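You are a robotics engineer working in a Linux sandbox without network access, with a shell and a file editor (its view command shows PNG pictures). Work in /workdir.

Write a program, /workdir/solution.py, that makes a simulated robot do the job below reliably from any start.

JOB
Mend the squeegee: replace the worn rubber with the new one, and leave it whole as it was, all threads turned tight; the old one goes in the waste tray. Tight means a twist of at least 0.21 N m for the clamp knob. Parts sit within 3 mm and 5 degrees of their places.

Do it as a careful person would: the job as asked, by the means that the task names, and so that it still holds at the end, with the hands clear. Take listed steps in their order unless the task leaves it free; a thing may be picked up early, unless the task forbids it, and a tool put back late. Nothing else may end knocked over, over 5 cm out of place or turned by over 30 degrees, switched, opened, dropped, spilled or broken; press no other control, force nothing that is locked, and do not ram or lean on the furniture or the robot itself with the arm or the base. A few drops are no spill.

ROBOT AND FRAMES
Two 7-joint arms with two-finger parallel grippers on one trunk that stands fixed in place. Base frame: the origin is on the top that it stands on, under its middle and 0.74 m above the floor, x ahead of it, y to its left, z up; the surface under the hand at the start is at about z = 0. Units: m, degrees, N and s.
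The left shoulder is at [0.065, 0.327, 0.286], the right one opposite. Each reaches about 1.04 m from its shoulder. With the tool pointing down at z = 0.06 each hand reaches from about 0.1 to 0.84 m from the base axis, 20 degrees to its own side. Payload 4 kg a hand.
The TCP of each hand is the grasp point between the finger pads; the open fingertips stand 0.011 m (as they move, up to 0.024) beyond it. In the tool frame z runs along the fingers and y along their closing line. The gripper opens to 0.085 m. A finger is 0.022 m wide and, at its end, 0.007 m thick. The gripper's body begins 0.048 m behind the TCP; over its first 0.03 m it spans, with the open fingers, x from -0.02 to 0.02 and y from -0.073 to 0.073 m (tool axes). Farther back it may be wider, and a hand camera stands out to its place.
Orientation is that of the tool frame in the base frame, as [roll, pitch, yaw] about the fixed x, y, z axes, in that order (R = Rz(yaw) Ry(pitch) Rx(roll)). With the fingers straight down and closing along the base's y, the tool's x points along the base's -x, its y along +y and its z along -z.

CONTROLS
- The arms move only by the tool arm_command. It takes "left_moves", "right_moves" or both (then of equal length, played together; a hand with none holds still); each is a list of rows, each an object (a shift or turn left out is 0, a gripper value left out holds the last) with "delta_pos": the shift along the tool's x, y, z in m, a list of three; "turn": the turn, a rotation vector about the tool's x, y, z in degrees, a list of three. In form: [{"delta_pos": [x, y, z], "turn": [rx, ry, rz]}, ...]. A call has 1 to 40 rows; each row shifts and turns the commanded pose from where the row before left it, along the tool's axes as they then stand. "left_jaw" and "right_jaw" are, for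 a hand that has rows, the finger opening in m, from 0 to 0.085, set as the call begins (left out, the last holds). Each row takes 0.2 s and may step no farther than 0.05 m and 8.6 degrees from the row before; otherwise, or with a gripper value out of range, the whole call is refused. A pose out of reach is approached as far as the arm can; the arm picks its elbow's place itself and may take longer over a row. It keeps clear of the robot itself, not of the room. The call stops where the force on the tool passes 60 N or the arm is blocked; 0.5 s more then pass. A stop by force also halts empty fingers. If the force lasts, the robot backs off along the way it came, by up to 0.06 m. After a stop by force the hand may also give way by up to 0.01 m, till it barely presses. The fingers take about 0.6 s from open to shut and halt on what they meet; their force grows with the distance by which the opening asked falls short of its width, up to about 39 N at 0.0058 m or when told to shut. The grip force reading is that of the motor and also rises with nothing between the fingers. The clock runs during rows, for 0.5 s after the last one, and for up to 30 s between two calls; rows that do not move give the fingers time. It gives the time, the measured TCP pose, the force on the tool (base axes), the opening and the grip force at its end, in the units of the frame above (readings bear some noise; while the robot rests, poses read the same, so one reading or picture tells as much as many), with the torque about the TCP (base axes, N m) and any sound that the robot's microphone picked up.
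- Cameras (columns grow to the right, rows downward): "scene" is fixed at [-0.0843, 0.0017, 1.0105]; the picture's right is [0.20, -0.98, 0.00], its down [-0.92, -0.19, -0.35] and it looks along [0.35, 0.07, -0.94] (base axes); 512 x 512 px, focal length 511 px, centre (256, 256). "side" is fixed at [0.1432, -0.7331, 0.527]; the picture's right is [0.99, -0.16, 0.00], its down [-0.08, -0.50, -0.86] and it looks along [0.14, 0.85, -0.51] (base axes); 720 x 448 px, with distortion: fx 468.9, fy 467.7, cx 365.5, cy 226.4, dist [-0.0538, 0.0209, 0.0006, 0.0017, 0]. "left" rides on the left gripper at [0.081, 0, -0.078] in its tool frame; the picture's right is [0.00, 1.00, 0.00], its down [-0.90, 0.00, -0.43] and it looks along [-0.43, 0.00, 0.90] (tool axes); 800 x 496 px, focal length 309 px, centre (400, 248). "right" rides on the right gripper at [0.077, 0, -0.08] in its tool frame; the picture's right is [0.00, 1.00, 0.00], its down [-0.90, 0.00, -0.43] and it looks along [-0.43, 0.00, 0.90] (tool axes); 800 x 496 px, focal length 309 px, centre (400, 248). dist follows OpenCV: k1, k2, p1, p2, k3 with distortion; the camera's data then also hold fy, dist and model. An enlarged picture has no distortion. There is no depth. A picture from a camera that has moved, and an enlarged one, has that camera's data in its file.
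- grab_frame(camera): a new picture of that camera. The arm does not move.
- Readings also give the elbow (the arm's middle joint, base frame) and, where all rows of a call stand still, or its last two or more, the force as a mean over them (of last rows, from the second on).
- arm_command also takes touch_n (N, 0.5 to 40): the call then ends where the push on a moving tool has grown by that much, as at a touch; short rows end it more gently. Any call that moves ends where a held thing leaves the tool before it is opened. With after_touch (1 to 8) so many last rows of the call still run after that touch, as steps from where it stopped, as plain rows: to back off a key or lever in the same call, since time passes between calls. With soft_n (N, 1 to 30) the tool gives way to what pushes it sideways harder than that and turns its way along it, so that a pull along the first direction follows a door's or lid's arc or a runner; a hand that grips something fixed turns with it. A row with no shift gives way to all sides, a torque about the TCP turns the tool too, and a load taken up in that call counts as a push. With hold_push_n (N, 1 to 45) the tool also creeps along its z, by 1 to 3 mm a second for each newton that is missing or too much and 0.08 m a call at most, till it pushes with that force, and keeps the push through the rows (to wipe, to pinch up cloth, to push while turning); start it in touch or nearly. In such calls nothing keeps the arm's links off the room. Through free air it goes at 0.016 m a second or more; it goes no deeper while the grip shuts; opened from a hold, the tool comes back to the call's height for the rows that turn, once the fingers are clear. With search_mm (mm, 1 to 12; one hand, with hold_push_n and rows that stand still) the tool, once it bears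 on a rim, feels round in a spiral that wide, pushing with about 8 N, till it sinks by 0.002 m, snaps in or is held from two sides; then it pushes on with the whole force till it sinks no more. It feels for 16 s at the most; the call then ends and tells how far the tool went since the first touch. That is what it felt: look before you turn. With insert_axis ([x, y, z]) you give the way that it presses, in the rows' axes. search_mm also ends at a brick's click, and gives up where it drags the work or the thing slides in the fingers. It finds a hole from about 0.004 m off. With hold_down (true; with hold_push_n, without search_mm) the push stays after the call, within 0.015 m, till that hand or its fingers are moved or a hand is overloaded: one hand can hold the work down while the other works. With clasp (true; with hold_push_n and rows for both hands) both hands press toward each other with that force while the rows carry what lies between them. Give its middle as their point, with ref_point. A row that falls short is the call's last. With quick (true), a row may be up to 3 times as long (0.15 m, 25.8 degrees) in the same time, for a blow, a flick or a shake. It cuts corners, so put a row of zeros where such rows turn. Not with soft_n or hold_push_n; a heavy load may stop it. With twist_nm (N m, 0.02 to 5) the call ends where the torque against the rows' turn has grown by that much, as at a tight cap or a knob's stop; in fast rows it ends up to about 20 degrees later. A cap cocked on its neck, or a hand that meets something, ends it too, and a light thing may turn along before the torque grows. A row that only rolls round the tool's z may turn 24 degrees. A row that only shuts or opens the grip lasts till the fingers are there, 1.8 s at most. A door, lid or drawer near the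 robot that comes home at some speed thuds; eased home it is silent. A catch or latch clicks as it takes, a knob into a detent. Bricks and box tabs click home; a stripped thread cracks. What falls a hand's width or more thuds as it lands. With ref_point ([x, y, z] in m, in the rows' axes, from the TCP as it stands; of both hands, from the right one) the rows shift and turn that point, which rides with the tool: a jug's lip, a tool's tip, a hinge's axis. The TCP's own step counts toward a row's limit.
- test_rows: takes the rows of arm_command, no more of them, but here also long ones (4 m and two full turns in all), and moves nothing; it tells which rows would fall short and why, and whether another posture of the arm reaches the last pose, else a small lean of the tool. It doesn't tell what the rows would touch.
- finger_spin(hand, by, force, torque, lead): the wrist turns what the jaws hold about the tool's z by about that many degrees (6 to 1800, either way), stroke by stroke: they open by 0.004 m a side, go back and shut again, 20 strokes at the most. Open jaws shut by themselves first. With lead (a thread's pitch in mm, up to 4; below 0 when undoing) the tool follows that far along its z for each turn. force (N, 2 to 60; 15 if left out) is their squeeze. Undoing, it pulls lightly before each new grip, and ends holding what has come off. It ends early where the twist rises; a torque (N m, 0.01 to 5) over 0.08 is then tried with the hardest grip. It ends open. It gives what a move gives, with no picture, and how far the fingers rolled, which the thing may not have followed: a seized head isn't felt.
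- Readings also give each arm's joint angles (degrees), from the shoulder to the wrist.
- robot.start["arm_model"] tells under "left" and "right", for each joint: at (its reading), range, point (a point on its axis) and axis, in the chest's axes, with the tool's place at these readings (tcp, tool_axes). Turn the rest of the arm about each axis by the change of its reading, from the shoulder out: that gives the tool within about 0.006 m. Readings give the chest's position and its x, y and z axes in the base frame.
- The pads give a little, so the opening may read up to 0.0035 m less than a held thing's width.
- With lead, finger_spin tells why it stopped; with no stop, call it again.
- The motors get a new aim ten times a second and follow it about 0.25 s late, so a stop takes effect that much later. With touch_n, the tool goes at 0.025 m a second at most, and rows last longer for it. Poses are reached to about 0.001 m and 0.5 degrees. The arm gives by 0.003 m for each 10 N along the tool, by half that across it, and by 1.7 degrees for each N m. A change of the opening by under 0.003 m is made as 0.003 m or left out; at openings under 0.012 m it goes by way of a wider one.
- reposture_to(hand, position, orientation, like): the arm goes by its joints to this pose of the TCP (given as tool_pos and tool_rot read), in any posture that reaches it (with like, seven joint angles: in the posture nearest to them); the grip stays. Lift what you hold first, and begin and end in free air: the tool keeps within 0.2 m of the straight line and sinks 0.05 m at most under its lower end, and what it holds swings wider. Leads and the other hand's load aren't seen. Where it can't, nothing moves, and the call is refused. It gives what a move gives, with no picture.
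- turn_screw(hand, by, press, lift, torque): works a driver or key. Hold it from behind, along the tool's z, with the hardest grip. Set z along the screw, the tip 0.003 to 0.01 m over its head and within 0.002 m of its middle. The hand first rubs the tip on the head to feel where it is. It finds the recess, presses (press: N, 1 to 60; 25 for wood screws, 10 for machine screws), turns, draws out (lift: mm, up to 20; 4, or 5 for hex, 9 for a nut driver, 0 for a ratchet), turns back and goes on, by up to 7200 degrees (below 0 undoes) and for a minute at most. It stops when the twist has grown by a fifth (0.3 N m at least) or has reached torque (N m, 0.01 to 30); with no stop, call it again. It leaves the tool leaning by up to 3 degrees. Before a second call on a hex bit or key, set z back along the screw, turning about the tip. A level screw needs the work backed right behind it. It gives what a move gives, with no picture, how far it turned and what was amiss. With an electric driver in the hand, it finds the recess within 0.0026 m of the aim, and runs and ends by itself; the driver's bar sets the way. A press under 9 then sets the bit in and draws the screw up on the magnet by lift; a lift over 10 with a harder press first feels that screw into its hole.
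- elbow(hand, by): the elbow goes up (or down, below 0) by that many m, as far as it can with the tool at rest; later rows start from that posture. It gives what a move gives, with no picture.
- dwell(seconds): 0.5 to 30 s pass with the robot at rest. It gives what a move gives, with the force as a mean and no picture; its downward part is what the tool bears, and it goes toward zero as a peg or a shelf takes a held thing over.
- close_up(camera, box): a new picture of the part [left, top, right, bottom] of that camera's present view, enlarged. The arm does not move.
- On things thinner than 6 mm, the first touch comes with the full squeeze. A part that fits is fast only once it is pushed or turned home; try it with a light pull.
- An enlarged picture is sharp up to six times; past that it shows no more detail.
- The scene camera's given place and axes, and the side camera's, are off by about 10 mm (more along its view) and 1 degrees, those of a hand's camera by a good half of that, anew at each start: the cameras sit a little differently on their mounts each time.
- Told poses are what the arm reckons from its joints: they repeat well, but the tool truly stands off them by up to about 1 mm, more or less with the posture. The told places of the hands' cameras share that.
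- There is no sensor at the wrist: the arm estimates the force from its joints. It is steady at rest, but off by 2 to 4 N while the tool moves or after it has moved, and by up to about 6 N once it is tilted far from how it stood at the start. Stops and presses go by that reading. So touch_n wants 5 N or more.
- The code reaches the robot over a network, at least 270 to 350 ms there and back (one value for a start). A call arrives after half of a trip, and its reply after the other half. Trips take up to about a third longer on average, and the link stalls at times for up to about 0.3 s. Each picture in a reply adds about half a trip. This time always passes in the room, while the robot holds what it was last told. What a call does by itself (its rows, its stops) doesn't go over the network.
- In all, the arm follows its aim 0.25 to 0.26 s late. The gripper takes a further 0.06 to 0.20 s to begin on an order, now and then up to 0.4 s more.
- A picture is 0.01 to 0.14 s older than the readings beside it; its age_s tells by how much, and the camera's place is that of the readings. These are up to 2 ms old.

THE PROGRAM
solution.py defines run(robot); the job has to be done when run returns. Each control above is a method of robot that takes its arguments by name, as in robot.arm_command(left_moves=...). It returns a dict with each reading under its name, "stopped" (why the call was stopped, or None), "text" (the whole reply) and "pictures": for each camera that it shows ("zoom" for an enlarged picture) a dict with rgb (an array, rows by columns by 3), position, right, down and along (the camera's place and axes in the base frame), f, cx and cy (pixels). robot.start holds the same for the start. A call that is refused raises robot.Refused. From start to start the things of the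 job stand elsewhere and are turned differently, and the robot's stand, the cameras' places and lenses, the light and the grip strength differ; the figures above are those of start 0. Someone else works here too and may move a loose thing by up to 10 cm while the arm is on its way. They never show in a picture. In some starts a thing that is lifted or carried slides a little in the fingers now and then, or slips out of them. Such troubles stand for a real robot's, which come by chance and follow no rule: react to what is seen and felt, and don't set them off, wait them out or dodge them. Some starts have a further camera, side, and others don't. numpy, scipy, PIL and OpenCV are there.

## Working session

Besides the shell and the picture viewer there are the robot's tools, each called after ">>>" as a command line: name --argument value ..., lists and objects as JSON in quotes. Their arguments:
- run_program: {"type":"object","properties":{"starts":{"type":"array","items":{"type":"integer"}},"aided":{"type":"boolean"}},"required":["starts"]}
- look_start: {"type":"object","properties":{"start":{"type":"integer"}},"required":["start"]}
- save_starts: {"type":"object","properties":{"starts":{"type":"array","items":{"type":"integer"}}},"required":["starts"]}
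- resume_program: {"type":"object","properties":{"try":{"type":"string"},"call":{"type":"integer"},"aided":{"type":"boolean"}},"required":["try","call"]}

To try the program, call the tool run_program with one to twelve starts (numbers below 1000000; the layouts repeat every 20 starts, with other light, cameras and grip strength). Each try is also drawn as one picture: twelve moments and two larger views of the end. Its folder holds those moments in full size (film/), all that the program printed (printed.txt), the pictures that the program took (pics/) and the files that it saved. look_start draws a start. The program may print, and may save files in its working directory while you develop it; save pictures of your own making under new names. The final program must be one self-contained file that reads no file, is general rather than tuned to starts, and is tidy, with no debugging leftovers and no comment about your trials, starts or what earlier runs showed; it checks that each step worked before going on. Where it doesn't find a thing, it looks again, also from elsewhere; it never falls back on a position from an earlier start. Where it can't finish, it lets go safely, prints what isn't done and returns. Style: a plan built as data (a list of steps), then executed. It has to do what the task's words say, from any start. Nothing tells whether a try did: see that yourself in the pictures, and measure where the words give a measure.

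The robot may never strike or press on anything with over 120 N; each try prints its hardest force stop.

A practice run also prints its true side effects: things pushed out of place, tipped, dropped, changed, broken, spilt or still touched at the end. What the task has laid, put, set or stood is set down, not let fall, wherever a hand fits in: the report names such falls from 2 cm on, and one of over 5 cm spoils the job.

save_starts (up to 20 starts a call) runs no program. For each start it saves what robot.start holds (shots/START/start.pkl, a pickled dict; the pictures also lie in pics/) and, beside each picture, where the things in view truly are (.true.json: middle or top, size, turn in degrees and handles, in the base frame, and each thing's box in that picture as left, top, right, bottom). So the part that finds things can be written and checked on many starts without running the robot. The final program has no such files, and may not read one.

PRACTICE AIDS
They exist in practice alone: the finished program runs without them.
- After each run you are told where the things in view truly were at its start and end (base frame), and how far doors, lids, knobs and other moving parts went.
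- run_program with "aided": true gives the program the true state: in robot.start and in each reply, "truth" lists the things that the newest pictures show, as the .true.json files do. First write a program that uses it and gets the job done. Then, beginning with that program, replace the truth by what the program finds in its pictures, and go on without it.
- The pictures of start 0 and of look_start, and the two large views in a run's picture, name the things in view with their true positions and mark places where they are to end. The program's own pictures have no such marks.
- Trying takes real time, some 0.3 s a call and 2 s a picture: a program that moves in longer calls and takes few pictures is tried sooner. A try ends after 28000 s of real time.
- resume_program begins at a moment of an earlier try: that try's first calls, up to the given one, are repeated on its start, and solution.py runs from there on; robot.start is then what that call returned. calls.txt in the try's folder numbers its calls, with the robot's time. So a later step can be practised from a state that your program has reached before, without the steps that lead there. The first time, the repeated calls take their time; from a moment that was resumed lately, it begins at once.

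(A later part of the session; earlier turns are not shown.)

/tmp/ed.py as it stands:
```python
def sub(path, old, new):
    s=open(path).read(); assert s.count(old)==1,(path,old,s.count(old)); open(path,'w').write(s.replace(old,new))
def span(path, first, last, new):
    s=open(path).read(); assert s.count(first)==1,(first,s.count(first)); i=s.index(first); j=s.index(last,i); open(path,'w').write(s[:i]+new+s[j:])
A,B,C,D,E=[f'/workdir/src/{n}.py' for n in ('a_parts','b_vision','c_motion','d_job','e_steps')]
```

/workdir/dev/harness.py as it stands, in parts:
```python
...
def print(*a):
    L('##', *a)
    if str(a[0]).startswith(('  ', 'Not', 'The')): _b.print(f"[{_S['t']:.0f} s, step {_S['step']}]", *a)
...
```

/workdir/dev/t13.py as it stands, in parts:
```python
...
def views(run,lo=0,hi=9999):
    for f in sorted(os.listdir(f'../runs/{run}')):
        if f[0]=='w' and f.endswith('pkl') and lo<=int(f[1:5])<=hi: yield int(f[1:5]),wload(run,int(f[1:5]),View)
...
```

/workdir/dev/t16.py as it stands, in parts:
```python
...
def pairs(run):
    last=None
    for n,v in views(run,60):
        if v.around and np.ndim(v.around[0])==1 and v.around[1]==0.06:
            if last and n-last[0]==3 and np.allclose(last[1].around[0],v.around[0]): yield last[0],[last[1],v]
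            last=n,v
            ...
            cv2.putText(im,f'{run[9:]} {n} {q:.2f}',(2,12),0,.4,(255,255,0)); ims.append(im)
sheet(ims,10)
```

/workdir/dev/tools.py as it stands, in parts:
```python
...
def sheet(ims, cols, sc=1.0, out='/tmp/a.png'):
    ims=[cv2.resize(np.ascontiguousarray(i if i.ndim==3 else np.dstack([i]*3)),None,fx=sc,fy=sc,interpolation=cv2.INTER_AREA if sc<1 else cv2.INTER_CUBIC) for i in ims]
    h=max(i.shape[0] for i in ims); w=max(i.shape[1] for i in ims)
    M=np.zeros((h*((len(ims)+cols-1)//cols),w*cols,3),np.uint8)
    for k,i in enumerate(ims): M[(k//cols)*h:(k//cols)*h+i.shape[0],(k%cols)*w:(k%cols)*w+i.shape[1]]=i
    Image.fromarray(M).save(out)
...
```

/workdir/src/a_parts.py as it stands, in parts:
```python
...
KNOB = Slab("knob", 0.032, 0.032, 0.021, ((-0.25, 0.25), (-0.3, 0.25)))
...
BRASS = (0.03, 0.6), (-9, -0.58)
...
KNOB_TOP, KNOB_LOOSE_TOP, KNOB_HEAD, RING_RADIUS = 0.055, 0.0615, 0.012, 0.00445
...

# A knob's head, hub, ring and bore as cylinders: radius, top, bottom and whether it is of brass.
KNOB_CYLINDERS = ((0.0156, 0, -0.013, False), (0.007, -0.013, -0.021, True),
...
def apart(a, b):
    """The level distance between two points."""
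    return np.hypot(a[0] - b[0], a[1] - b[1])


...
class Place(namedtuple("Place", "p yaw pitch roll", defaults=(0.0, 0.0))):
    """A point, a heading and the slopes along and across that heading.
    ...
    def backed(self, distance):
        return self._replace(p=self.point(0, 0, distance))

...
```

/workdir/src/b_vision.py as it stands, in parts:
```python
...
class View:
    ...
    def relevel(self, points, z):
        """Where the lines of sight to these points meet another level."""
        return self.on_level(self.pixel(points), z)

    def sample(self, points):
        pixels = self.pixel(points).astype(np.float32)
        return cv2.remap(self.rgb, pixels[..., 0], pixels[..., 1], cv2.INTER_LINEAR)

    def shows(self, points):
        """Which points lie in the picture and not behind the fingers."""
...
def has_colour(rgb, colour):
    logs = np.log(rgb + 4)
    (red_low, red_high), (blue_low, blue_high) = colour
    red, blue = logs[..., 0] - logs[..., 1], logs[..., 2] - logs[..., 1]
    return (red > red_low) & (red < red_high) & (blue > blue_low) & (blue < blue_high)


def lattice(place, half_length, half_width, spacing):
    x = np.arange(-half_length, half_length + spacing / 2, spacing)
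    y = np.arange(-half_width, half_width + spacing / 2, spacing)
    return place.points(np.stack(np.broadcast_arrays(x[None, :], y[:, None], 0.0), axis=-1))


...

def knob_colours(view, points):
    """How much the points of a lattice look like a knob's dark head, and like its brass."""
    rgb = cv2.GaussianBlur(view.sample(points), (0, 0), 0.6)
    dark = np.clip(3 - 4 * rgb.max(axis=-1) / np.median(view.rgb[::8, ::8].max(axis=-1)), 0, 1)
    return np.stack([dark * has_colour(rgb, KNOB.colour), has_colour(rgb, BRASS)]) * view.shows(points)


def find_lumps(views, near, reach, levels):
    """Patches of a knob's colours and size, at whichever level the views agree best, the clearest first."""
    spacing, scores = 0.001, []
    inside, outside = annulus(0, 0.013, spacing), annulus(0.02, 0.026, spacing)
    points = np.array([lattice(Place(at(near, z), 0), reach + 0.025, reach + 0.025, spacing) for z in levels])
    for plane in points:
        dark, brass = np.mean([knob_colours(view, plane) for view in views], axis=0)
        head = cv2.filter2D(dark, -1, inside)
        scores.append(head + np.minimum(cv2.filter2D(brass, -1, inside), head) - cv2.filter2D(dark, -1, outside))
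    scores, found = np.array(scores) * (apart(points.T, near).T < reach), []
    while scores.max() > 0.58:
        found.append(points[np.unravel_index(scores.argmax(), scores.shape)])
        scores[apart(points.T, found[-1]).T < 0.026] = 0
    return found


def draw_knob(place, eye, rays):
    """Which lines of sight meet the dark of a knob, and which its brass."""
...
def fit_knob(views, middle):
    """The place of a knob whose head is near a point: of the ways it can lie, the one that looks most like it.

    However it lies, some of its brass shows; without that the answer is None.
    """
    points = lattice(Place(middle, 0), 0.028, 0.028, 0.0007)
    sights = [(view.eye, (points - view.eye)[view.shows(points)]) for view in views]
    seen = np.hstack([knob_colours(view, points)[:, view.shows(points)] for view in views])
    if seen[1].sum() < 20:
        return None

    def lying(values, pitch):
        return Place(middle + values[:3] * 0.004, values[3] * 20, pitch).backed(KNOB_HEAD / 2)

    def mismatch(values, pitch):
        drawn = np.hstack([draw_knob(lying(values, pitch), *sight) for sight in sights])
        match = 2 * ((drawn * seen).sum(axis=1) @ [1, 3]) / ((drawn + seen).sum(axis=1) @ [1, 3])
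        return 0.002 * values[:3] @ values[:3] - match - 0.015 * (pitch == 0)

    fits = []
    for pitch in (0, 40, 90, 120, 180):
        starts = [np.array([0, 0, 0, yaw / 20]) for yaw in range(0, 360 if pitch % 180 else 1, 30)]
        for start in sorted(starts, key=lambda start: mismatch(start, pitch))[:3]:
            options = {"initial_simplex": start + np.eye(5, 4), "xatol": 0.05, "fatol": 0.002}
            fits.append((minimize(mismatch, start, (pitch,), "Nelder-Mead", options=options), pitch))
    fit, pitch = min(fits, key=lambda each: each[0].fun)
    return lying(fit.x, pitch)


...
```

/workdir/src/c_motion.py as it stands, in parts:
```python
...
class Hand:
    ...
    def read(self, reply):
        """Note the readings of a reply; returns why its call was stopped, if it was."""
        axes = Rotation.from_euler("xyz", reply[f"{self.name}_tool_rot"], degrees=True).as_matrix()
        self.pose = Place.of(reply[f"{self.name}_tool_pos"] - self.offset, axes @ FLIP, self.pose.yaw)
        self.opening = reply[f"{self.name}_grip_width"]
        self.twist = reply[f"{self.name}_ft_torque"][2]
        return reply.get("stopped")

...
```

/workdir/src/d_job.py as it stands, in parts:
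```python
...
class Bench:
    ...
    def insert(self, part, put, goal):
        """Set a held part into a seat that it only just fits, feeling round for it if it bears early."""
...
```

View /tmp/a.png

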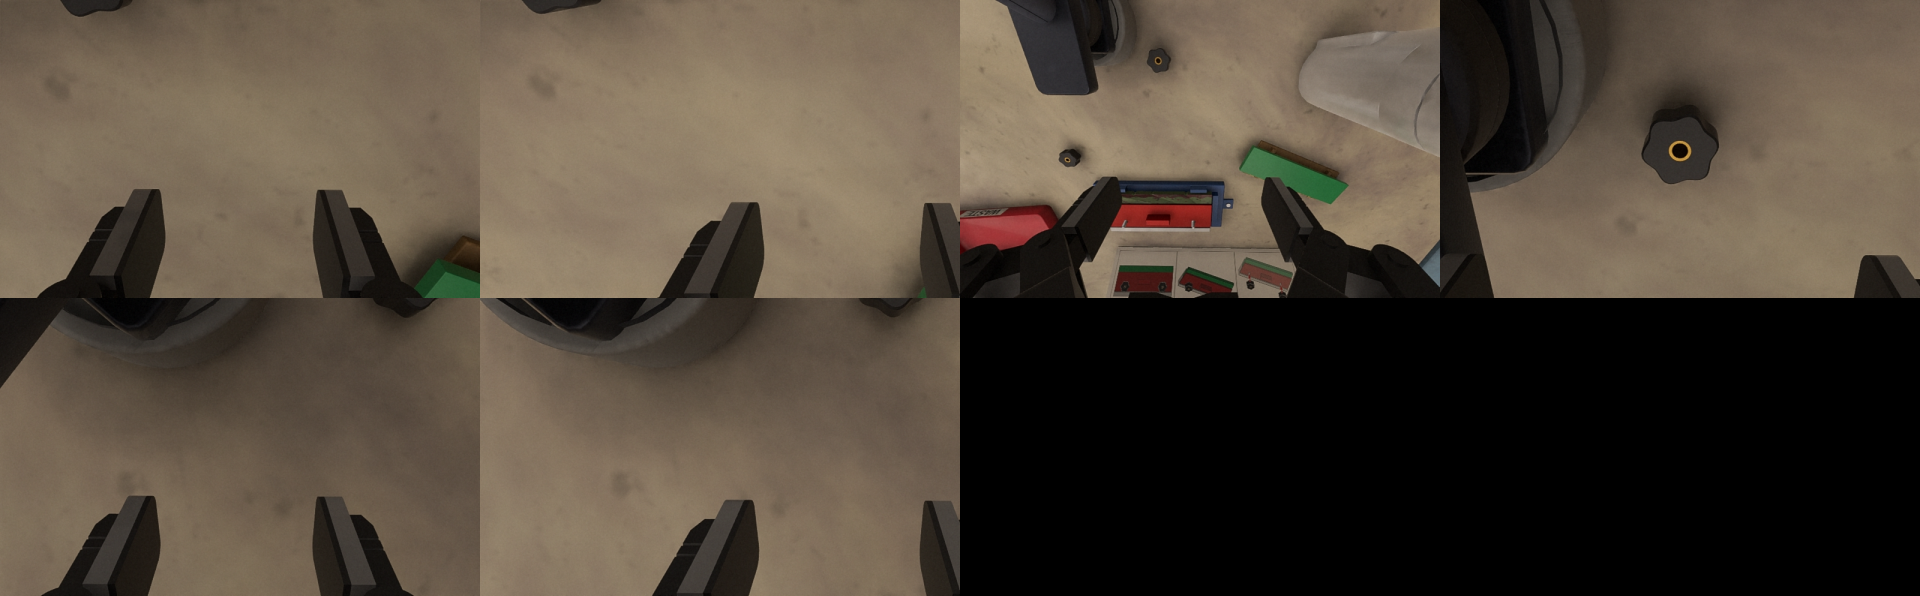

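```bash
cd /workdir/dev; sed -i 's/n-last\[0\]==3/n-last[0] in (3,4,5)/' t16.py; time python3 t16.py 027_start1 027_start9 027_start2 027_start4 027_start6 027_start13
```

```text
027_start1 121 truth off 38 z 0.011 tilt 0 1 [-0.4 -0.3 -0.5] yaw 0 pitch 0 / 0 1.5
027_start1 202 truth off 37 z 0.011 tilt 180 1 [-1.1 -0.2  1.7] yaw 16 pitch 180 / 180 1.2
027_start1 212 truth off 1 z 0.011 tilt 180 2 [-1.5  0.5  0.7] yaw 8 pitch 180 / 180 2.5
027_start1 224 truth off 1 z 0.011 tilt 180 1 [-0.2  0.8  2. ] yaw -100 pitch 180 / 180 1.3
027_start1 236 truth off 1 z 0.011 tilt 180 1 [-0.9  0.5 -0.1] yaw -482 pitch 180 / 180 1.9
027_start1 248 truth off 0 z 0.011 tilt 180 1 [-0.6 -0.2  0.3] yaw -21 pitch 180 / 180 1.2
027_start1 270 truth off 0 z 0.011 tilt 180 1 [-0.3 -0.7  0.6] yaw 4 pitch 180 / 180 1.3
027_start1 282 truth off 1 z 0.011 tilt 180 2 [-0.4 -0.6  0.2] yaw 14 pitch 180 / 180 2.4
027_start1 301 truth off 13 z 0.015 tilt 90 2 [-0.5  0.4 -1.6] yaw 141 pitch 90 / 90 2.3
027_start9 121 truth off 58 z 0.04 tilt 0 NONE
027_start9 134 truth off 17 z 0.04 tilt 0 1 [-0.2 -0.5 -0.3] yaw 0 pitch 0 / 0 2.9
027_start9 143 truth off 1 z 0.04 tilt 0 1 [-1.  -0.4  1.3] yaw 0 pitch 0 / 0 1.2
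027_start9 219 truth off 35 z 0.011 tilt 0 1 [-0.5 -0.6  0.2] yaw 0 pitch 0 / 0 1.0
027_start9 722 truth off 63 z 0.013 tilt 44 NONE
027_start9 735 truth off 4 z 0.013 tilt 44 1 [ 0.4  0.4 -2.3] yaw 146 pitch 40 / 44 1.4
027_start9 745 truth off 7 z 0.013 tilt 44 1 [-6.6  3.8 -0.4] yaw -5 pitch 0 / 44 1.7
027_start9 760 truth off 7 z 0.013 tilt 44 1 [ 0.1  0.3 -2.5] yaw 151 pitch 40 / 44 1.1
027_start9 781 truth off 7 z 0.013 tilt 44 1 [-6.   3.5 -2.7] yaw -120 pitch 0 / 44 1.5
027_start9 796 truth off 7 z 0.013 tilt 44 1 [-1.4  0.3  1.3] yaw 150 pitch 40 / 44 1.2
027_start2 120 truth off 47 z 0.045 tilt 0 NONE
027_start2 133 truth off 4 z 0.045 tilt 0 1 [ 0.  -0.1 -0.6] yaw 0 pitch 0 / 0 1.3
027_start2 142 truth off 0 z 0.045 tilt 0 1 [-0.5  0.1  0.2] yaw 0 pitch 0 / 0 1.1
027_start2 218 truth off 55 z 0.053 tilt 0 1 [-73.1  11.2 -39.7] yaw 9 pitch 180 / 0 1.3
027_start2 228 truth off 74 z 0.053 tilt 0 1 [-73.2  11.2 -41.7] yaw -22 pitch 180 / 0 1.3
027_start2 240 truth off 74 z 0.053 tilt 0 1 [-72.7  11.1 -40.4] yaw 10 pitch 180 / 0 1.1
027_start2 261 truth off 74 z 0.053 tilt 0 2 [-73.3  10.3 -41.7] yaw -103 pitch 180 / 0 2.3
027_start2 278 truth off 11 z 0.015 tilt 90 2 [-0.4 -0.3 -0.6] yaw 239 pitch 90 / 90 2.3
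027_start2 290 truth off 11 z 0.015 tilt 90 2 [-0.9 -0.2  0.1] yaw 240 pitch 90 / 90 1.9
027_start2 308 truth off 11 z 0.011 tilt 0 1 [-0.6  0.2 -0.5] yaw 0 pitch 0 / 0 1.0
027_start2 740 truth off 33 z 0.013 tilt 44 1 [-1.3 -0.  -3.4] yaw 15 pitch 0 / 44 1.0
027_start2 750 truth off 1 z 0.013 tilt 44 1 [-2.7 -0.3 -3.7] yaw 12 pitch 0 / 44 0.9
027_start2 770 truth off 9 z 0.013 tilt 39 1 [-0.3 -0.3 -1.2] yaw 298 pitch 40 / 39 1.0
027_start2 782 truth off 7 z 0.013 tilt 39 1 [-1.1 -0.6 -1.8] yaw 306 pitch 40 / 39 1.2
027_start2 802 truth off 7 z 0.013 tilt 39 1 [-0.7 -0.6 -1.2] yaw 301 pitch 40 / 39 1.2
027_start2 858 truth off 58 z 0.051 tilt 0 NONE
027_start2 871 truth off 3 z 0.051 tilt 0 1 [ 0.7 -0.3 -1.7] yaw 0 pitch 0 / 0 1.4
027_start2 925 truth off 56 z 0.052 tilt 0 NONE
027_start2 938 truth off 47 z 0.052 tilt 0 1 [-37.3 -35.1 -38.4] yaw -15 pitch 180 / 0 1.3
027_start2 948 truth off 51 z 0.052 tilt 0 1 [-38.6 -34.1 -40. ] yaw 10 pitch 180 / 0 1.4
027_start2 960 truth off 51 z 0.052 tilt 0 1 [-38.2 -35.  -38.4] yaw 4 pitch 180 / 0 1.3
027_start2 972 truth off 52 z 0.052 tilt 0 2 [-36.6 -34.2 -40.8] yaw 138 pitch 180 / 0 2.8
027_start2 990 truth off 10 z 0.015 tilt 90 2 [-0.6 -0.  -1. ] yaw -17 pitch 90 / 90 2.8
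027_start4 120 truth off 45 z 0.011 tilt 180 1 [ 1.1 -0.3  1.2] yaw 42 pitch 180 / 180 1.3
027_start4 130 truth off 1 z 0.011 tilt 180 1 [-0.1 -1.1  0.6] yaw -36 pitch 180 / 180 1.4
027_start4 148 truth off 8 z 0.015 tilt 90 2 [ 1.2  1.5 -0.1] yaw 240 pitch 90 / 90 2.5
027_start4 160 truth off 9 z 0.015 tilt 90 2 [ 1.6  2.2 -1. ] yaw 241 pitch 90 / 90 2.6
027_start4 234 truth off 45 z 0.011 tilt 0 1 [ 0.9  0.6 -0.9] yaw 0 pitch 0 / 0 1.4
027_start4 665 truth off 134 z 0.011 tilt 180 NONE
027_start4 678 truth off 7 z 0.011 tilt 180 1 [0.9 0.9 2.4] yaw 18 pitch 180 / 180 1.3
027_start4 697 truth off 1 z 0.011 tilt 180 1 [ 1.4  0.3 -0.4] yaw 42 pitch 180 / 180 1.4
027_start4 715 truth off 11 z 0.015 tilt 90 2 [ 0.6  0.4 -0.9] yaw 360 pitch 90 / 90 2.5
027_start4 731 truth off 11 z 0.015 tilt 90 2 [ 0.3  0.5 -0.5] yaw -2 pitch 90 / 90 2.8
027_start4 789 truth off 55 z 0.051 tilt 0 NONE
027_start4 802 truth off 5 z 0.051 tilt 0 1 [ 0.9 -0.1 -0.5] yaw 0 pitch 0 / 0 1.4
027_start4 858 truth off 56 z 0.011 tilt 0 1 [ 1.6  0.3 -0.5] yaw 0 pitch 0 / 0 1.5
027_start4 901 truth off 57 z 0.051 tilt 3 NONE
027_start4 914 truth off 50 z 0.051 tilt 3 1 [ 25.5 -42.4 -37.7] yaw -0 pitch 180 / 3 1.2
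027_start4 924 truth off 50 z 0.051 tilt 3 1 [ 25.4 -42.9 -39.2] yaw -23 pitch 180 / 3 1.3
027_start4 941 truth off 8 z 0.015 tilt 90 2 [ 1.9  0.6 -0.5] yaw 239 pitch 90 / 90 2.3
027_start4 953 truth off 9 z 0.015 tilt 90 1 [ 1.6  0.6 -0.2] yaw 240 pitch 90 / 90 1.3
027_start4 970 truth off 8 z 0.011 tilt 0 1 [ 1.8  0.  -1. ] yaw 0 pitch 0 / 0 2.2
027_start4 997 truth off 33 z 0.011 tilt 0 2 [  8.7 -13.8  24.2] yaw 47 pitch 0 / 0 2.0
027_start4 1006 truth off 16 z 0.011 tilt 0 1 [ 0.7  0.5 -0.5] yaw 0 pitch 0 / 0 1.3
027_start4 1068 truth off 158 z 0.015 tilt 90 NONE
027_start4 1081 truth off 7 z 0.015 tilt 90 1 [1.8 0.6 1.3] yaw 228 pitch 90 / 90 1.0
027_start4 1091 truth off 9 z 0.015 tilt 90 2 [ 2.4  1.1 -0.4] yaw 226 pitch 90 / 90 2.4
027_start4 1108 truth off 3 z 0.011 tilt 0 1 [ 1.4  0.8 -0.7] yaw 0 pitch 0 / 0 1.9
027_start6 120 truth off 39 z 0.013 tilt 41 1 [-8.9 -1.1  1. ] yaw -4 pitch 0 / 41 1.1
027_start6 145 truth off 8 z 0.013 tilt 41 1 [-4.8 -1.7 -5.6] yaw 0 pitch 0 / 41 1.6
027_start6 205 truth off 104 z 0.011 tilt 180 NONE
027_start6 218 truth off 1 z 0.011 tilt 180 1 [-0.9 -0.2  2.5] yaw 16 pitch 180 / 180 1.7
027_start6 228 truth off 1 z 0.011 tilt 180 1 [-0.6 -0.2  0. ] yaw 10 pitch 180 / 180 1.6
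027_start6 240 truth off 1 z 0.011 tilt 180 1 [0.1 0.3 1.5] yaw 42 pitch 180 / 180 1.2
027_start6 258 truth off 0 z 0.011 tilt 180 1 [-1.  -1.2  0.4] yaw -24 pitch 180 / 180 1.4
027_start6 283 truth off 36 z 0.011 tilt 0 NONE
027_start6 297 truth off 1 z 0.011 tilt 0 1 [-1.   0.  -0.9] yaw 0 pitch 0 / 0 1.4
027_start13 122 truth off 58 z 0.073 tilt 1 1 [-60.8  -4.6 -60.4] yaw -1 pitch 180 / 1 1.2
027_start13 159 truth off 61 z 0.073 tilt 1 1 [-61.1  -3.2 -61.4] yaw 54 pitch 180 / 1 1.2
027_start13 182 truth off 14 z 0.015 tilt 90 1 [-0.1 -0.3 -1.7] yaw 146 pitch 90 / 90 1.1
real	1m55.219s
user	1m48.733s
sys	0m0.397s
```

View /tmp/a.png

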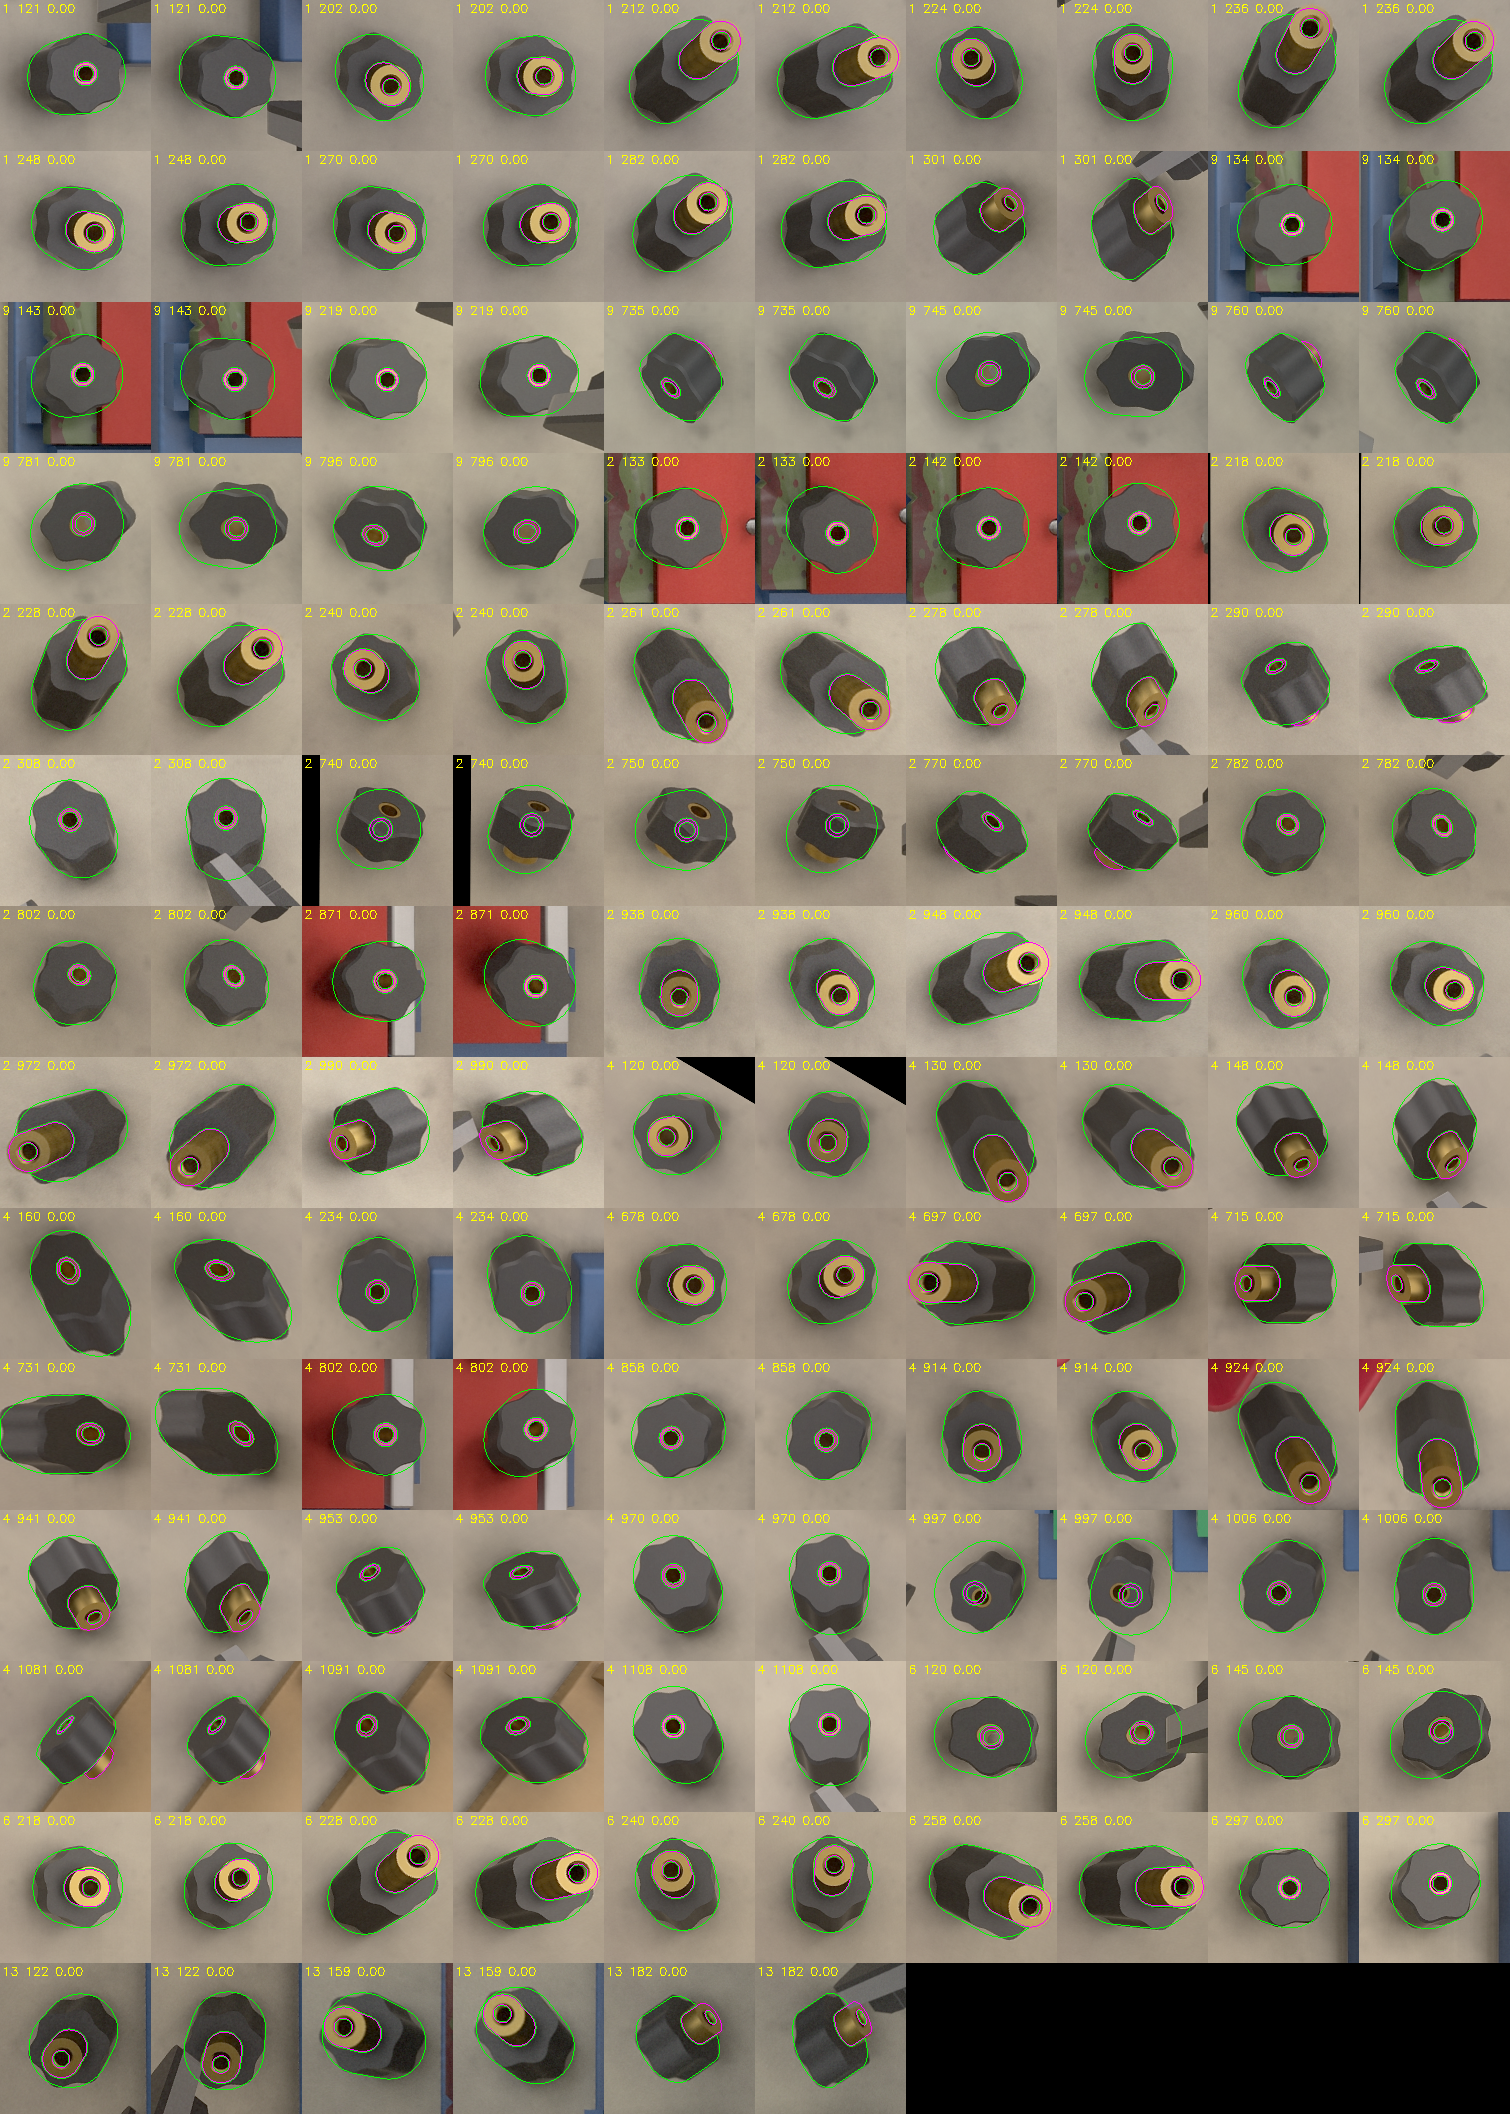

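```bash
cd /workdir/dev; cat > /tmp/t.py <<'EOF'
import sys; sys.path.insert(0,'/workdir/dev')
from t13 import *
np.set_printoptions(precision=1,suppress=True,linewidth=170)
ims=[]
for run,n in [('027_start9',745),('027_start9',781),('027_start2',740),('027_start2',750),('027_start6',120),('027_start6',145),('027_start4',997)]:
    V=dict(views(run,n-1)) if 0 else None
    vs=[v for k,v in views(run,n-1) if n<=k<=n+5][:2]; near=vs[0].around[0]
    for middle in find_lumps(vs, near, .045, (0.015, 0.03, 0.045, 0.058)):
        points = lattice(Place(middle, 0), 0.028, 0.028, 0.0007)
        sights = [(view.eye, (points - view.eye)[view.shows(points)]) for view in vs]
        seen = np.hstack([knob_colours(view, points)[:, view.shows(points)] for view in vs])
        def lying(values, pitch): return Place(middle + values[:3] * 0.004, values[3] * 20, pitch).backed(KNOB_HEAD / 2)
        def mismatch(values, pitch):
            drawn = np.hstack([draw_knob(lying(values, pitch), *sight) for sight in sights])
            return 0.002 * values[:3] @ values[:3]- 2 * ((drawn * seen).sum(axis=1) @ [1, 3]) / ((drawn + seen).sum(axis=1) @ [1, 3])
        out=[]
        for pitch in (0,40):
            fits=[minimize(mismatch,s,(pitch,),'Nelder-Mead',options={"initial_simplex": s + np.eye(5, 4), "xatol": 0.05, "fatol": 0.002}) for s in [np.array([0,0,0,y/20]) for y in range(0,360 if pitch else 1,45)]]
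            f=min(fits,key=lambda f:f.fun); out.append(f'{pitch}: {f.fun:.3f} {lying(f.x,pitch).p*1e3} yaw {f.x[3]*20:.0f}')
        print(run,n,middle*1e3,seen.sum(axis=1),*out,fit_knob(vs,middle) and fit_knob(vs,middle).pitch)
        for v in vs:
            c=knob_colours(v,points); ims+=[(255*(v.sample(points)/255)**.6).astype(np.uint8),(np.dstack([c[1],c[0],c[0]*0])*255).astype(np.uint8)]
sheet(ims,8,2.5)
EOF
python3 /tmp/t.py
```

```text
027_start9 745 [245.7  77.1  30. ] [3452.  163.] 0: -0.797 [250.4  75.8  23.1] yaw -5 40: -0.806 [251.   75.9  21. ] yaw 147 0
027_start9 781 [245.2  76.6  30. ] [3375.3  186. ] 0: -0.805 [251.   75.5  20.8] yaw -120 40: -0.816 [250.7  75.6  20.6] yaw 145 0
027_start2 740 [133.1 119.7  15. ] [3615.  152.] 0: -0.750 [134.7 119.   20.1] yaw 15 40: -0.812 [136.8 112.6  21.7] yaw 289 0
027_start2 750 [132.7 119.   15. ] [3735.6  190. ] 0: -0.743 [133.3 118.7  19.8] yaw 12 40: -0.809 [138.2 111.6  19.5] yaw 293 0
027_start6 120 [252.8 108.4  15. ] [3394.2  115. ] 0: -0.822 [258.1 105.9  24.5] yaw -4 40: -0.812 [258.7 105.   22.5] yaw 228 0
027_start6 145 [244.9  99.5  30. ] [3207.3  167. ] 0: -0.801 [250.2  97.4  23.2] yaw 42 40: -0.824 [249.   96.3  23.1] yaw 213 0
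027_start4 997 [282.1  88.   15. ] [4088.  168.] 0: -0.846 [282.   89.5  20.8] yaw 9 40: -0.779 [280.8  83.9  20.1] yaw 238 0
027_start4 997 [295.1  64.   58. ] [2336.3  103. ] 0: -0.623 [289.7  75.2  45.7] yaw 47 40: -0.636 [286.6  70.   49.2] yaw 215 0
```

View /tmp/a.png

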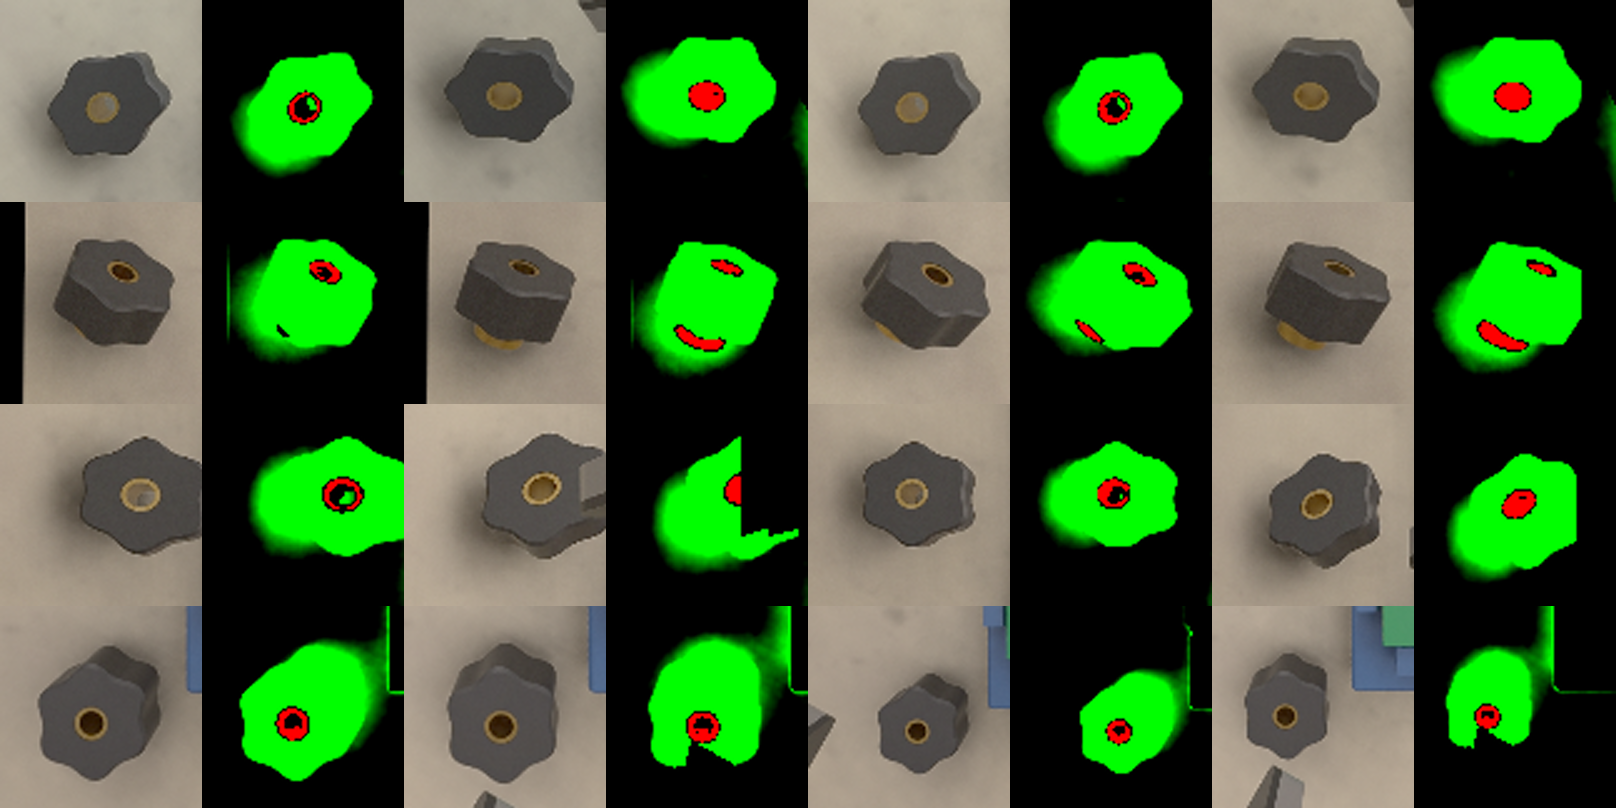

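```bash
cd /workdir/dev; cat > /tmp/e1.py <<'EOF'
exec(open('/tmp/ed.py').read())
span(A,"# A knob's head, hub, ring and bore","UP = np","""# A knob's head, hub and ring as cylinders: radius, top, bottom and whether it is of brass.
KNOB_CYLINDERS = (0.015, 0, -0.013, False), (0.007, -0.013, -0.021, True), (RING_RADIUS, 0.0002, 0, True)

""")
span(B,'def knob_colours','def find_lumps','''def knob_colours(view, points, head=None):
    """How much the points of a lattice look like a knob's dark head, and like its brass.

    If it is told which of them lie on the head, its shadow can be told from it as well.
    """
    rgb = cv2.GaussianBlur(view.sample(points), (0, 0), 0.6)
    grey, brass = has_colour(rgb, KNOB.colour), has_colour(rgb, BRASS)
    brightness, limit = rgb.max(axis=-1), np.median(view.rgb[::8, ::8].max(axis=-1)) / 2
    if head is not None and np.any(head & grey & (brightness < limit)):
        limit = min(limit, 1.1 * np.percentile(brightness[head & grey & (brightness < limit)], 85))
    return np.stack([np.clip(3 - 2 * brightness / limit, 0, 1) * grey, brass]) * view.shows(points)


''')
sub(B,'''        scores[apart(points.T, found[-1]).T < 0.026] = 0''','''        scores[apart(views[0].relevel(points, found[-1][2]).T, found[-1]).T < 0.026] = 0''')
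sub(B,'''knob_colours(view, points)[:, view.shows(points)] for view in views])
    if''','''knob_colours(view, points, head)[:, view.shows(points)] for view in views])
    if''')
sub(B,'''    sights = [(view.eye, (points - view.eye)[view.shows(points)]) for view in views]
''','''    head = np.linalg.norm(points - middle, axis=-1) < 0.011
    sights = [(view.eye, (points - view.eye)[view.shows(points)]) for view in views]
''')
span(B,'''    for pitch in (0, 40, 90, 120, 180):''','''    fit, pitch = min(fits''','''    for pitch in (0, 42, 90, 120, 180):
        for yaw in range(0, 360 if pitch % 180 else 1, 60):
            start = np.array([0, 0, 0, yaw / 20])
            options = {"initial_simplex": start + np.eye(5, 4), "xatol": 0.05, "fatol": 0.002}
            fits.append((minimize(mismatch, start, (pitch,), "Nelder-Mead", options=options), pitch))
''')
EOF
python3 /tmp/e1.py; (python3 t16.py 027_start9 027_start2 027_start6 > /tmp/o1.txt &  sed 's#sheet(ims,10)#sheet(ims,10,out="/tmp/b.png")#' t16.py > /tmp/t16b.py; PYTHONPATH=. python3 /tmp/t16b.py 027_start4 027_start1 020_start1 020_start2 020_start6 023_start216 026_start10 026_start2 > /tmp/o2.txt; wait); cat /tmp/o1.txt /tmp/o2.txt | grep -v NONE | awk '{print}' | cut -c1-110
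```

```text
027_start9 134 truth off 17 z 0.04 tilt 0 1 [-0.2 -0.5 -0.3] yaw 0 pitch 0 / 0 2.5
027_start9 143 truth off 1 z 0.04 tilt 0 1 [-1.  -0.4  1.3] yaw 0 pitch 0 / 0 2.3
027_start9 219 truth off 35 z 0.011 tilt 0 1 [-0.5 -0.6  0.2] yaw 0 pitch 0 / 0 2.1
027_start9 735 truth off 4 z 0.013 tilt 44 1 [ 0.6  0.3 -1.9] yaw 147 pitch 42 / 44 2.0
027_start9 745 truth off 7 z 0.013 tilt 44 1 [ 1.4  2.1 -0.5] yaw 167 pitch 42 / 44 2.7
027_start9 760 truth off 7 z 0.013 tilt 44 1 [ 0.1  0.2 -1.9] yaw 149 pitch 42 / 44 2.4
027_start9 781 truth off 7 z 0.013 tilt 44 1 [ 0.4  0.6 -1.1] yaw 155 pitch 42 / 44 2.8
027_start9 796 truth off 7 z 0.013 tilt 44 1 [ 0.1  1.6 -0.1] yaw 162 pitch 42 / 44 2.7
027_start2 133 truth off 4 z 0.045 tilt 0 1 [ 0.  -0.1 -0.6] yaw 0 pitch 0 / 0 2.3
027_start2 142 truth off 0 z 0.045 tilt 0 1 [-0.5  0.1  0.2] yaw 0 pitch 0 / 0 2.1
027_start2 218 truth off 55 z 0.053 tilt 0 1 [-72.9  11.  -39.8] yaw 10 pitch 180 / 0 2.3
027_start2 228 truth off 74 z 0.053 tilt 0 1 [-73.1  11.  -41.9] yaw -74 pitch 180 / 0 2.6
027_start2 240 truth off 74 z 0.053 tilt 0 1 [-72.7  10.9 -40.2] yaw 20 pitch 180 / 0 2.1
027_start2 261 truth off 74 z 0.053 tilt 0 1 [-73.5  10.  -41.2] yaw -74 pitch 180 / 0 2.5
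027_start2 278 truth off 11 z 0.015 tilt 90 1 [-0.2  0.2 -0.1] yaw 238 pitch 90 / 90 2.4
027_start2 290 truth off 11 z 0.015 tilt 90 1 [-0.9 -0.3  0.6] yaw 240 pitch 90 / 90 2.1
027_start2 308 truth off 11 z 0.011 tilt 0 1 [-0.6  0.2 -0.5] yaw 0 pitch 0 / 0 2.1
027_start2 740 truth off 33 z 0.013 tilt 44 1 [-0.2 -0.5 -2. ] yaw 287 pitch 42 / 44 2.2
027_start2 750 truth off 1 z 0.013 tilt 44 1 [ 0.1 -1.  -2. ] yaw 290 pitch 42 / 44 2.1
027_start2 770 truth off 9 z 0.013 tilt 39 1 [-0.5 -0.4 -1. ] yaw 295 pitch 42 / 39 2.2
027_start2 782 truth off 7 z 0.013 tilt 39 1 [-0.2  0.1 -1.1] yaw 297 pitch 42 / 39 2.3
027_start2 802 truth off 7 z 0.013 tilt 39 1 [-0.5 -0.1 -0.9] yaw -63 pitch 42 / 39 2.3
027_start2 871 truth off 3 z 0.051 tilt 0 1 [ 0.7 -0.3 -1.7] yaw 0 pitch 0 / 0 2.4
027_start2 938 truth off 47 z 0.052 tilt 0 1 [-37.3 -35.  -38.6] yaw 17 pitch 180 / 0 2.4
027_start2 948 truth off 51 z 0.052 tilt 0 1 [-37.8 -34.1 -40.4] yaw 6 pitch 180 / 0 2.6
027_start2 960 truth off 51 z 0.052 tilt 0 1 [-37.7 -34.9 -38.7] yaw 33 pitch 180 / 0 2.2
027_start2 972 truth off 52 z 0.052 tilt 0 1 [-36.7 -34.1 -40.3] yaw 42 pitch 180 / 0 2.6
027_start2 990 truth off 10 z 0.015 tilt 90 1 [-1.7  0.3  0.3] yaw -18 pitch 90 / 90 2.6
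027_start6 120 truth off 39 z 0.013 tilt 41 1 [-1.2  0.4  1. ] yaw 197 pitch 42 / 41 2.2
027_start6 145 truth off 8 z 0.013 tilt 41 1 [-0.7  0.3  0.7] yaw 198 pitch 42 / 41 2.7
027_start6 218 truth off 1 z 0.011 tilt 180 1 [-0.9 -0.3  2.7] yaw 14 pitch 180 / 180 2.6
027_start6 228 truth off 1 z 0.011 tilt 180 1 [-0.5 -0.4  0. ] yaw 9 pitch 180 / 180 2.7
027_start6 240 truth off 1 z 0.011 tilt 180 1 [0.1 0.3 1.8] yaw -28 pitch 180 / 180 2.5
027_start6 258 truth off 0 z 0.011 tilt 180 1 [-0.9 -1.1  0.5] yaw -25 pitch 180 / 180 2.5
027_start6 297 truth off 1 z 0.011 tilt 0 1 [-1.   0.  -0.9] yaw 0 pitch 0 / 0 2.2Traceback (most recent call last):
  File "/tmp/t16b.py", line 1, in <module>
    from t13 import *
  File "/workdir/dev/t13.py", line 1, in <module>
    from tools import *
  File "/workdir/dev/tools.py", line 1, in <module>
    import pickle, glob, numpy as np, cv2
ModuleNotFoundError: No module named 'cv2'
```

```bash
cd /workdir/dev; python3 t16.py 027_start4 020_start1 020_start2 020_start6 023_start216 026_start10 026_start2 | grep -v NONE | cut -c1-110
```

```text
027_start4 120 truth off 45 z 0.011 tilt 180 1 [ 0.9 -0.1  1.5] yaw 23 pitch 180 / 180 2.0
027_start4 130 truth off 1 z 0.011 tilt 180 1 [ 0.1 -0.6  0.7] yaw -34 pitch 180 / 180 2.4
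027_start4 148 truth off 8 z 0.015 tilt 90 1 [1.6 1.7 0.4] yaw 241 pitch 90 / 90 2.4
027_start4 160 truth off 9 z 0.015 tilt 90 1 [ 2.   2.4 -1.4] yaw 240 pitch 90 / 90 2.7
027_start4 234 truth off 45 z 0.011 tilt 0 1 [ 0.9  0.6 -0.9] yaw 0 pitch 0 / 0 2.2
027_start4 678 truth off 7 z 0.011 tilt 180 1 [0.8 0.9 2.8] yaw 14 pitch 180 / 180 2.1
027_start4 697 truth off 1 z 0.011 tilt 180 1 [ 1.1  0.3 -0.5] yaw -11 pitch 180 / 180 2.5
027_start4 715 truth off 11 z 0.015 tilt 90 1 [-0.4  0.4  0.7] yaw 359 pitch 90 / 90 2.7
027_start4 731 truth off 11 z 0.015 tilt 90 1 [1.1 0.6 0.2] yaw 358 pitch 90 / 90 2.4
027_start4 802 truth off 5 z 0.051 tilt 0 1 [ 0.9 -0.1 -0.5] yaw 0 pitch 0 / 0 2.6
027_start4 858 truth off 56 z 0.011 tilt 0 1 [ 1.6  0.3 -0.5] yaw 0 pitch 0 / 0 2.7
027_start4 914 truth off 50 z 0.051 tilt 3 1 [ 25.5 -42.4 -37.7] yaw -8 pitch 180 / 3 2.4
027_start4 924 truth off 50 z 0.051 tilt 3 1 [ 25.4 -42.9 -38.9] yaw -44 pitch 180 / 3 2.6
027_start4 941 truth off 8 z 0.015 tilt 90 1 [ 1.8  0.7 -0.3] yaw 239 pitch 90 / 90 2.3
027_start4 953 truth off 9 z 0.015 tilt 90 1 [ 1.8  0.5 -0. ] yaw 239 pitch 90 / 90 2.0
027_start4 970 truth off 8 z 0.011 tilt 0 1 [ 1.8  0.  -1. ] yaw 0 pitch 0 / 0 2.0
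027_start4 997 truth off 33 z 0.011 tilt 0 1 [ 0.9  0.5 -0.1] yaw 0 pitch 0 / 0 2.2
027_start4 1006 truth off 16 z 0.011 tilt 0 1 [ 0.7  0.5 -0.5] yaw 0 pitch 0 / 0 2.1
027_start4 1081 truth off 7 z 0.015 tilt 90 1 [1.9 0.7 1. ] yaw 228 pitch 90 / 90 1.9
027_start4 1091 truth off 9 z 0.015 tilt 90 1 [0.9 0.2 1.2] yaw 227 pitch 90 / 90 2.1
027_start4 1108 truth off 3 z 0.011 tilt 0 1 [ 1.4  0.8 -0.7] yaw 0 pitch 0 / 0 1.7
020_start1 133 truth off 5 z 0.047 tilt 40 1 [ 0.9  0.2 -2.4] yaw 180 pitch 42 / 40 2.1
020_start1 140 truth off 8 z 0.047 tilt 40 1 [ 0.7 -0.  -1.6] yaw 183 pitch 42 / 40 1.9
020_start1 352 truth off 3 z 0.013 tilt 39 1 [-1.  -0.3 -1.6] yaw 239 pitch 42 / 39 2.2
020_start1 371 truth off 8 z 0.013 tilt 39 1 [-1.1  0.3 -0.8] yaw 243 pitch 42 / 39 2.2
020_start2 132 truth off 14 z 0.011 tilt 0 1 [-0.7  0.3 -0.8] yaw 0 pitch 0 / 0 2.2
020_start2 212 truth off 38 z 0.011 tilt 0 2 [-0.2 -0.2 -0.8] yaw 0 pitch 0 / 0 2.8
020_start2 650 truth off 3 z 0.011 tilt 0 2 [ 0.1 -0.  -1.1] yaw 0 pitch 0 / 0 3.4
020_start2 670 truth off 36 z 0.011 tilt 0 1 [-0.5  0.3 -1. ] yaw 0 pitch 0 / 0 1.7
020_start2 713 truth off 28 z 0.011 tilt 0 1 [ 0.2  0.1 -0.8] yaw 0 pitch 0 / 0 1.7
020_start2 807 truth off 1 z 0.018 tilt 123 2 [-0.3  0.9  1.1] yaw 52 pitch 120 / 123 3.8
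020_start2 828 truth off 5 z 0.018 tilt 123 2 [-0.4  0.6  0.5] yaw 53 pitch 120 / 123 4.4
020_start2 835 truth off 5 z 0.018 tilt 123 2 [-0.1  1.1  1.4] yaw 53 pitch 120 / 123 3.6
020_start2 887 truth off 7 z 0.011 tilt 0 2 [-0.7 -0.2 -1.4] yaw 0 pitch 0 / 0 4.1
020_start2 990 truth off 3 z 0.011 tilt 0 1 [-0.7 -0.2 -0.4] yaw 0 pitch 0 / 0 2.4
020_start6 120 truth off 52 z 0.011 tilt 0 1 [-5.8 -0.8  5.8] yaw -9 pitch 0 / 0 2.0
020_start6 132 truth off 13 z 0.011 tilt 0 1 [-0.2 -0.1 -0.2] yaw 0 pitch 0 / 0 2.0
020_start6 224 truth off 10 z 0.049 tilt 90 1 [ 0.2 -1.   0.3] yaw 124 pitch 90 / 90 1.9
020_start6 238 truth off 6 z 0.049 tilt 90 1 [ 4.8 -5.   0.4] yaw 124 pitch 120 / 90 1.7
023_start216 377 truth off 9 z 0.011 tilt 0 1 [ 0.3  0.4 -1.5] yaw 0 pitch 0 / 0 2.2
023_start216 427 truth off 1 z 0.011 tilt 0 1 [-8.5  4.8 12.9] yaw 18 pitch 0 / 0 2.1
026_start10 564 truth off 0 z 0.011 tilt 0 1 [ 0.1 -0.1 -0. ] yaw 0 pitch 0 / 0 2.2
```

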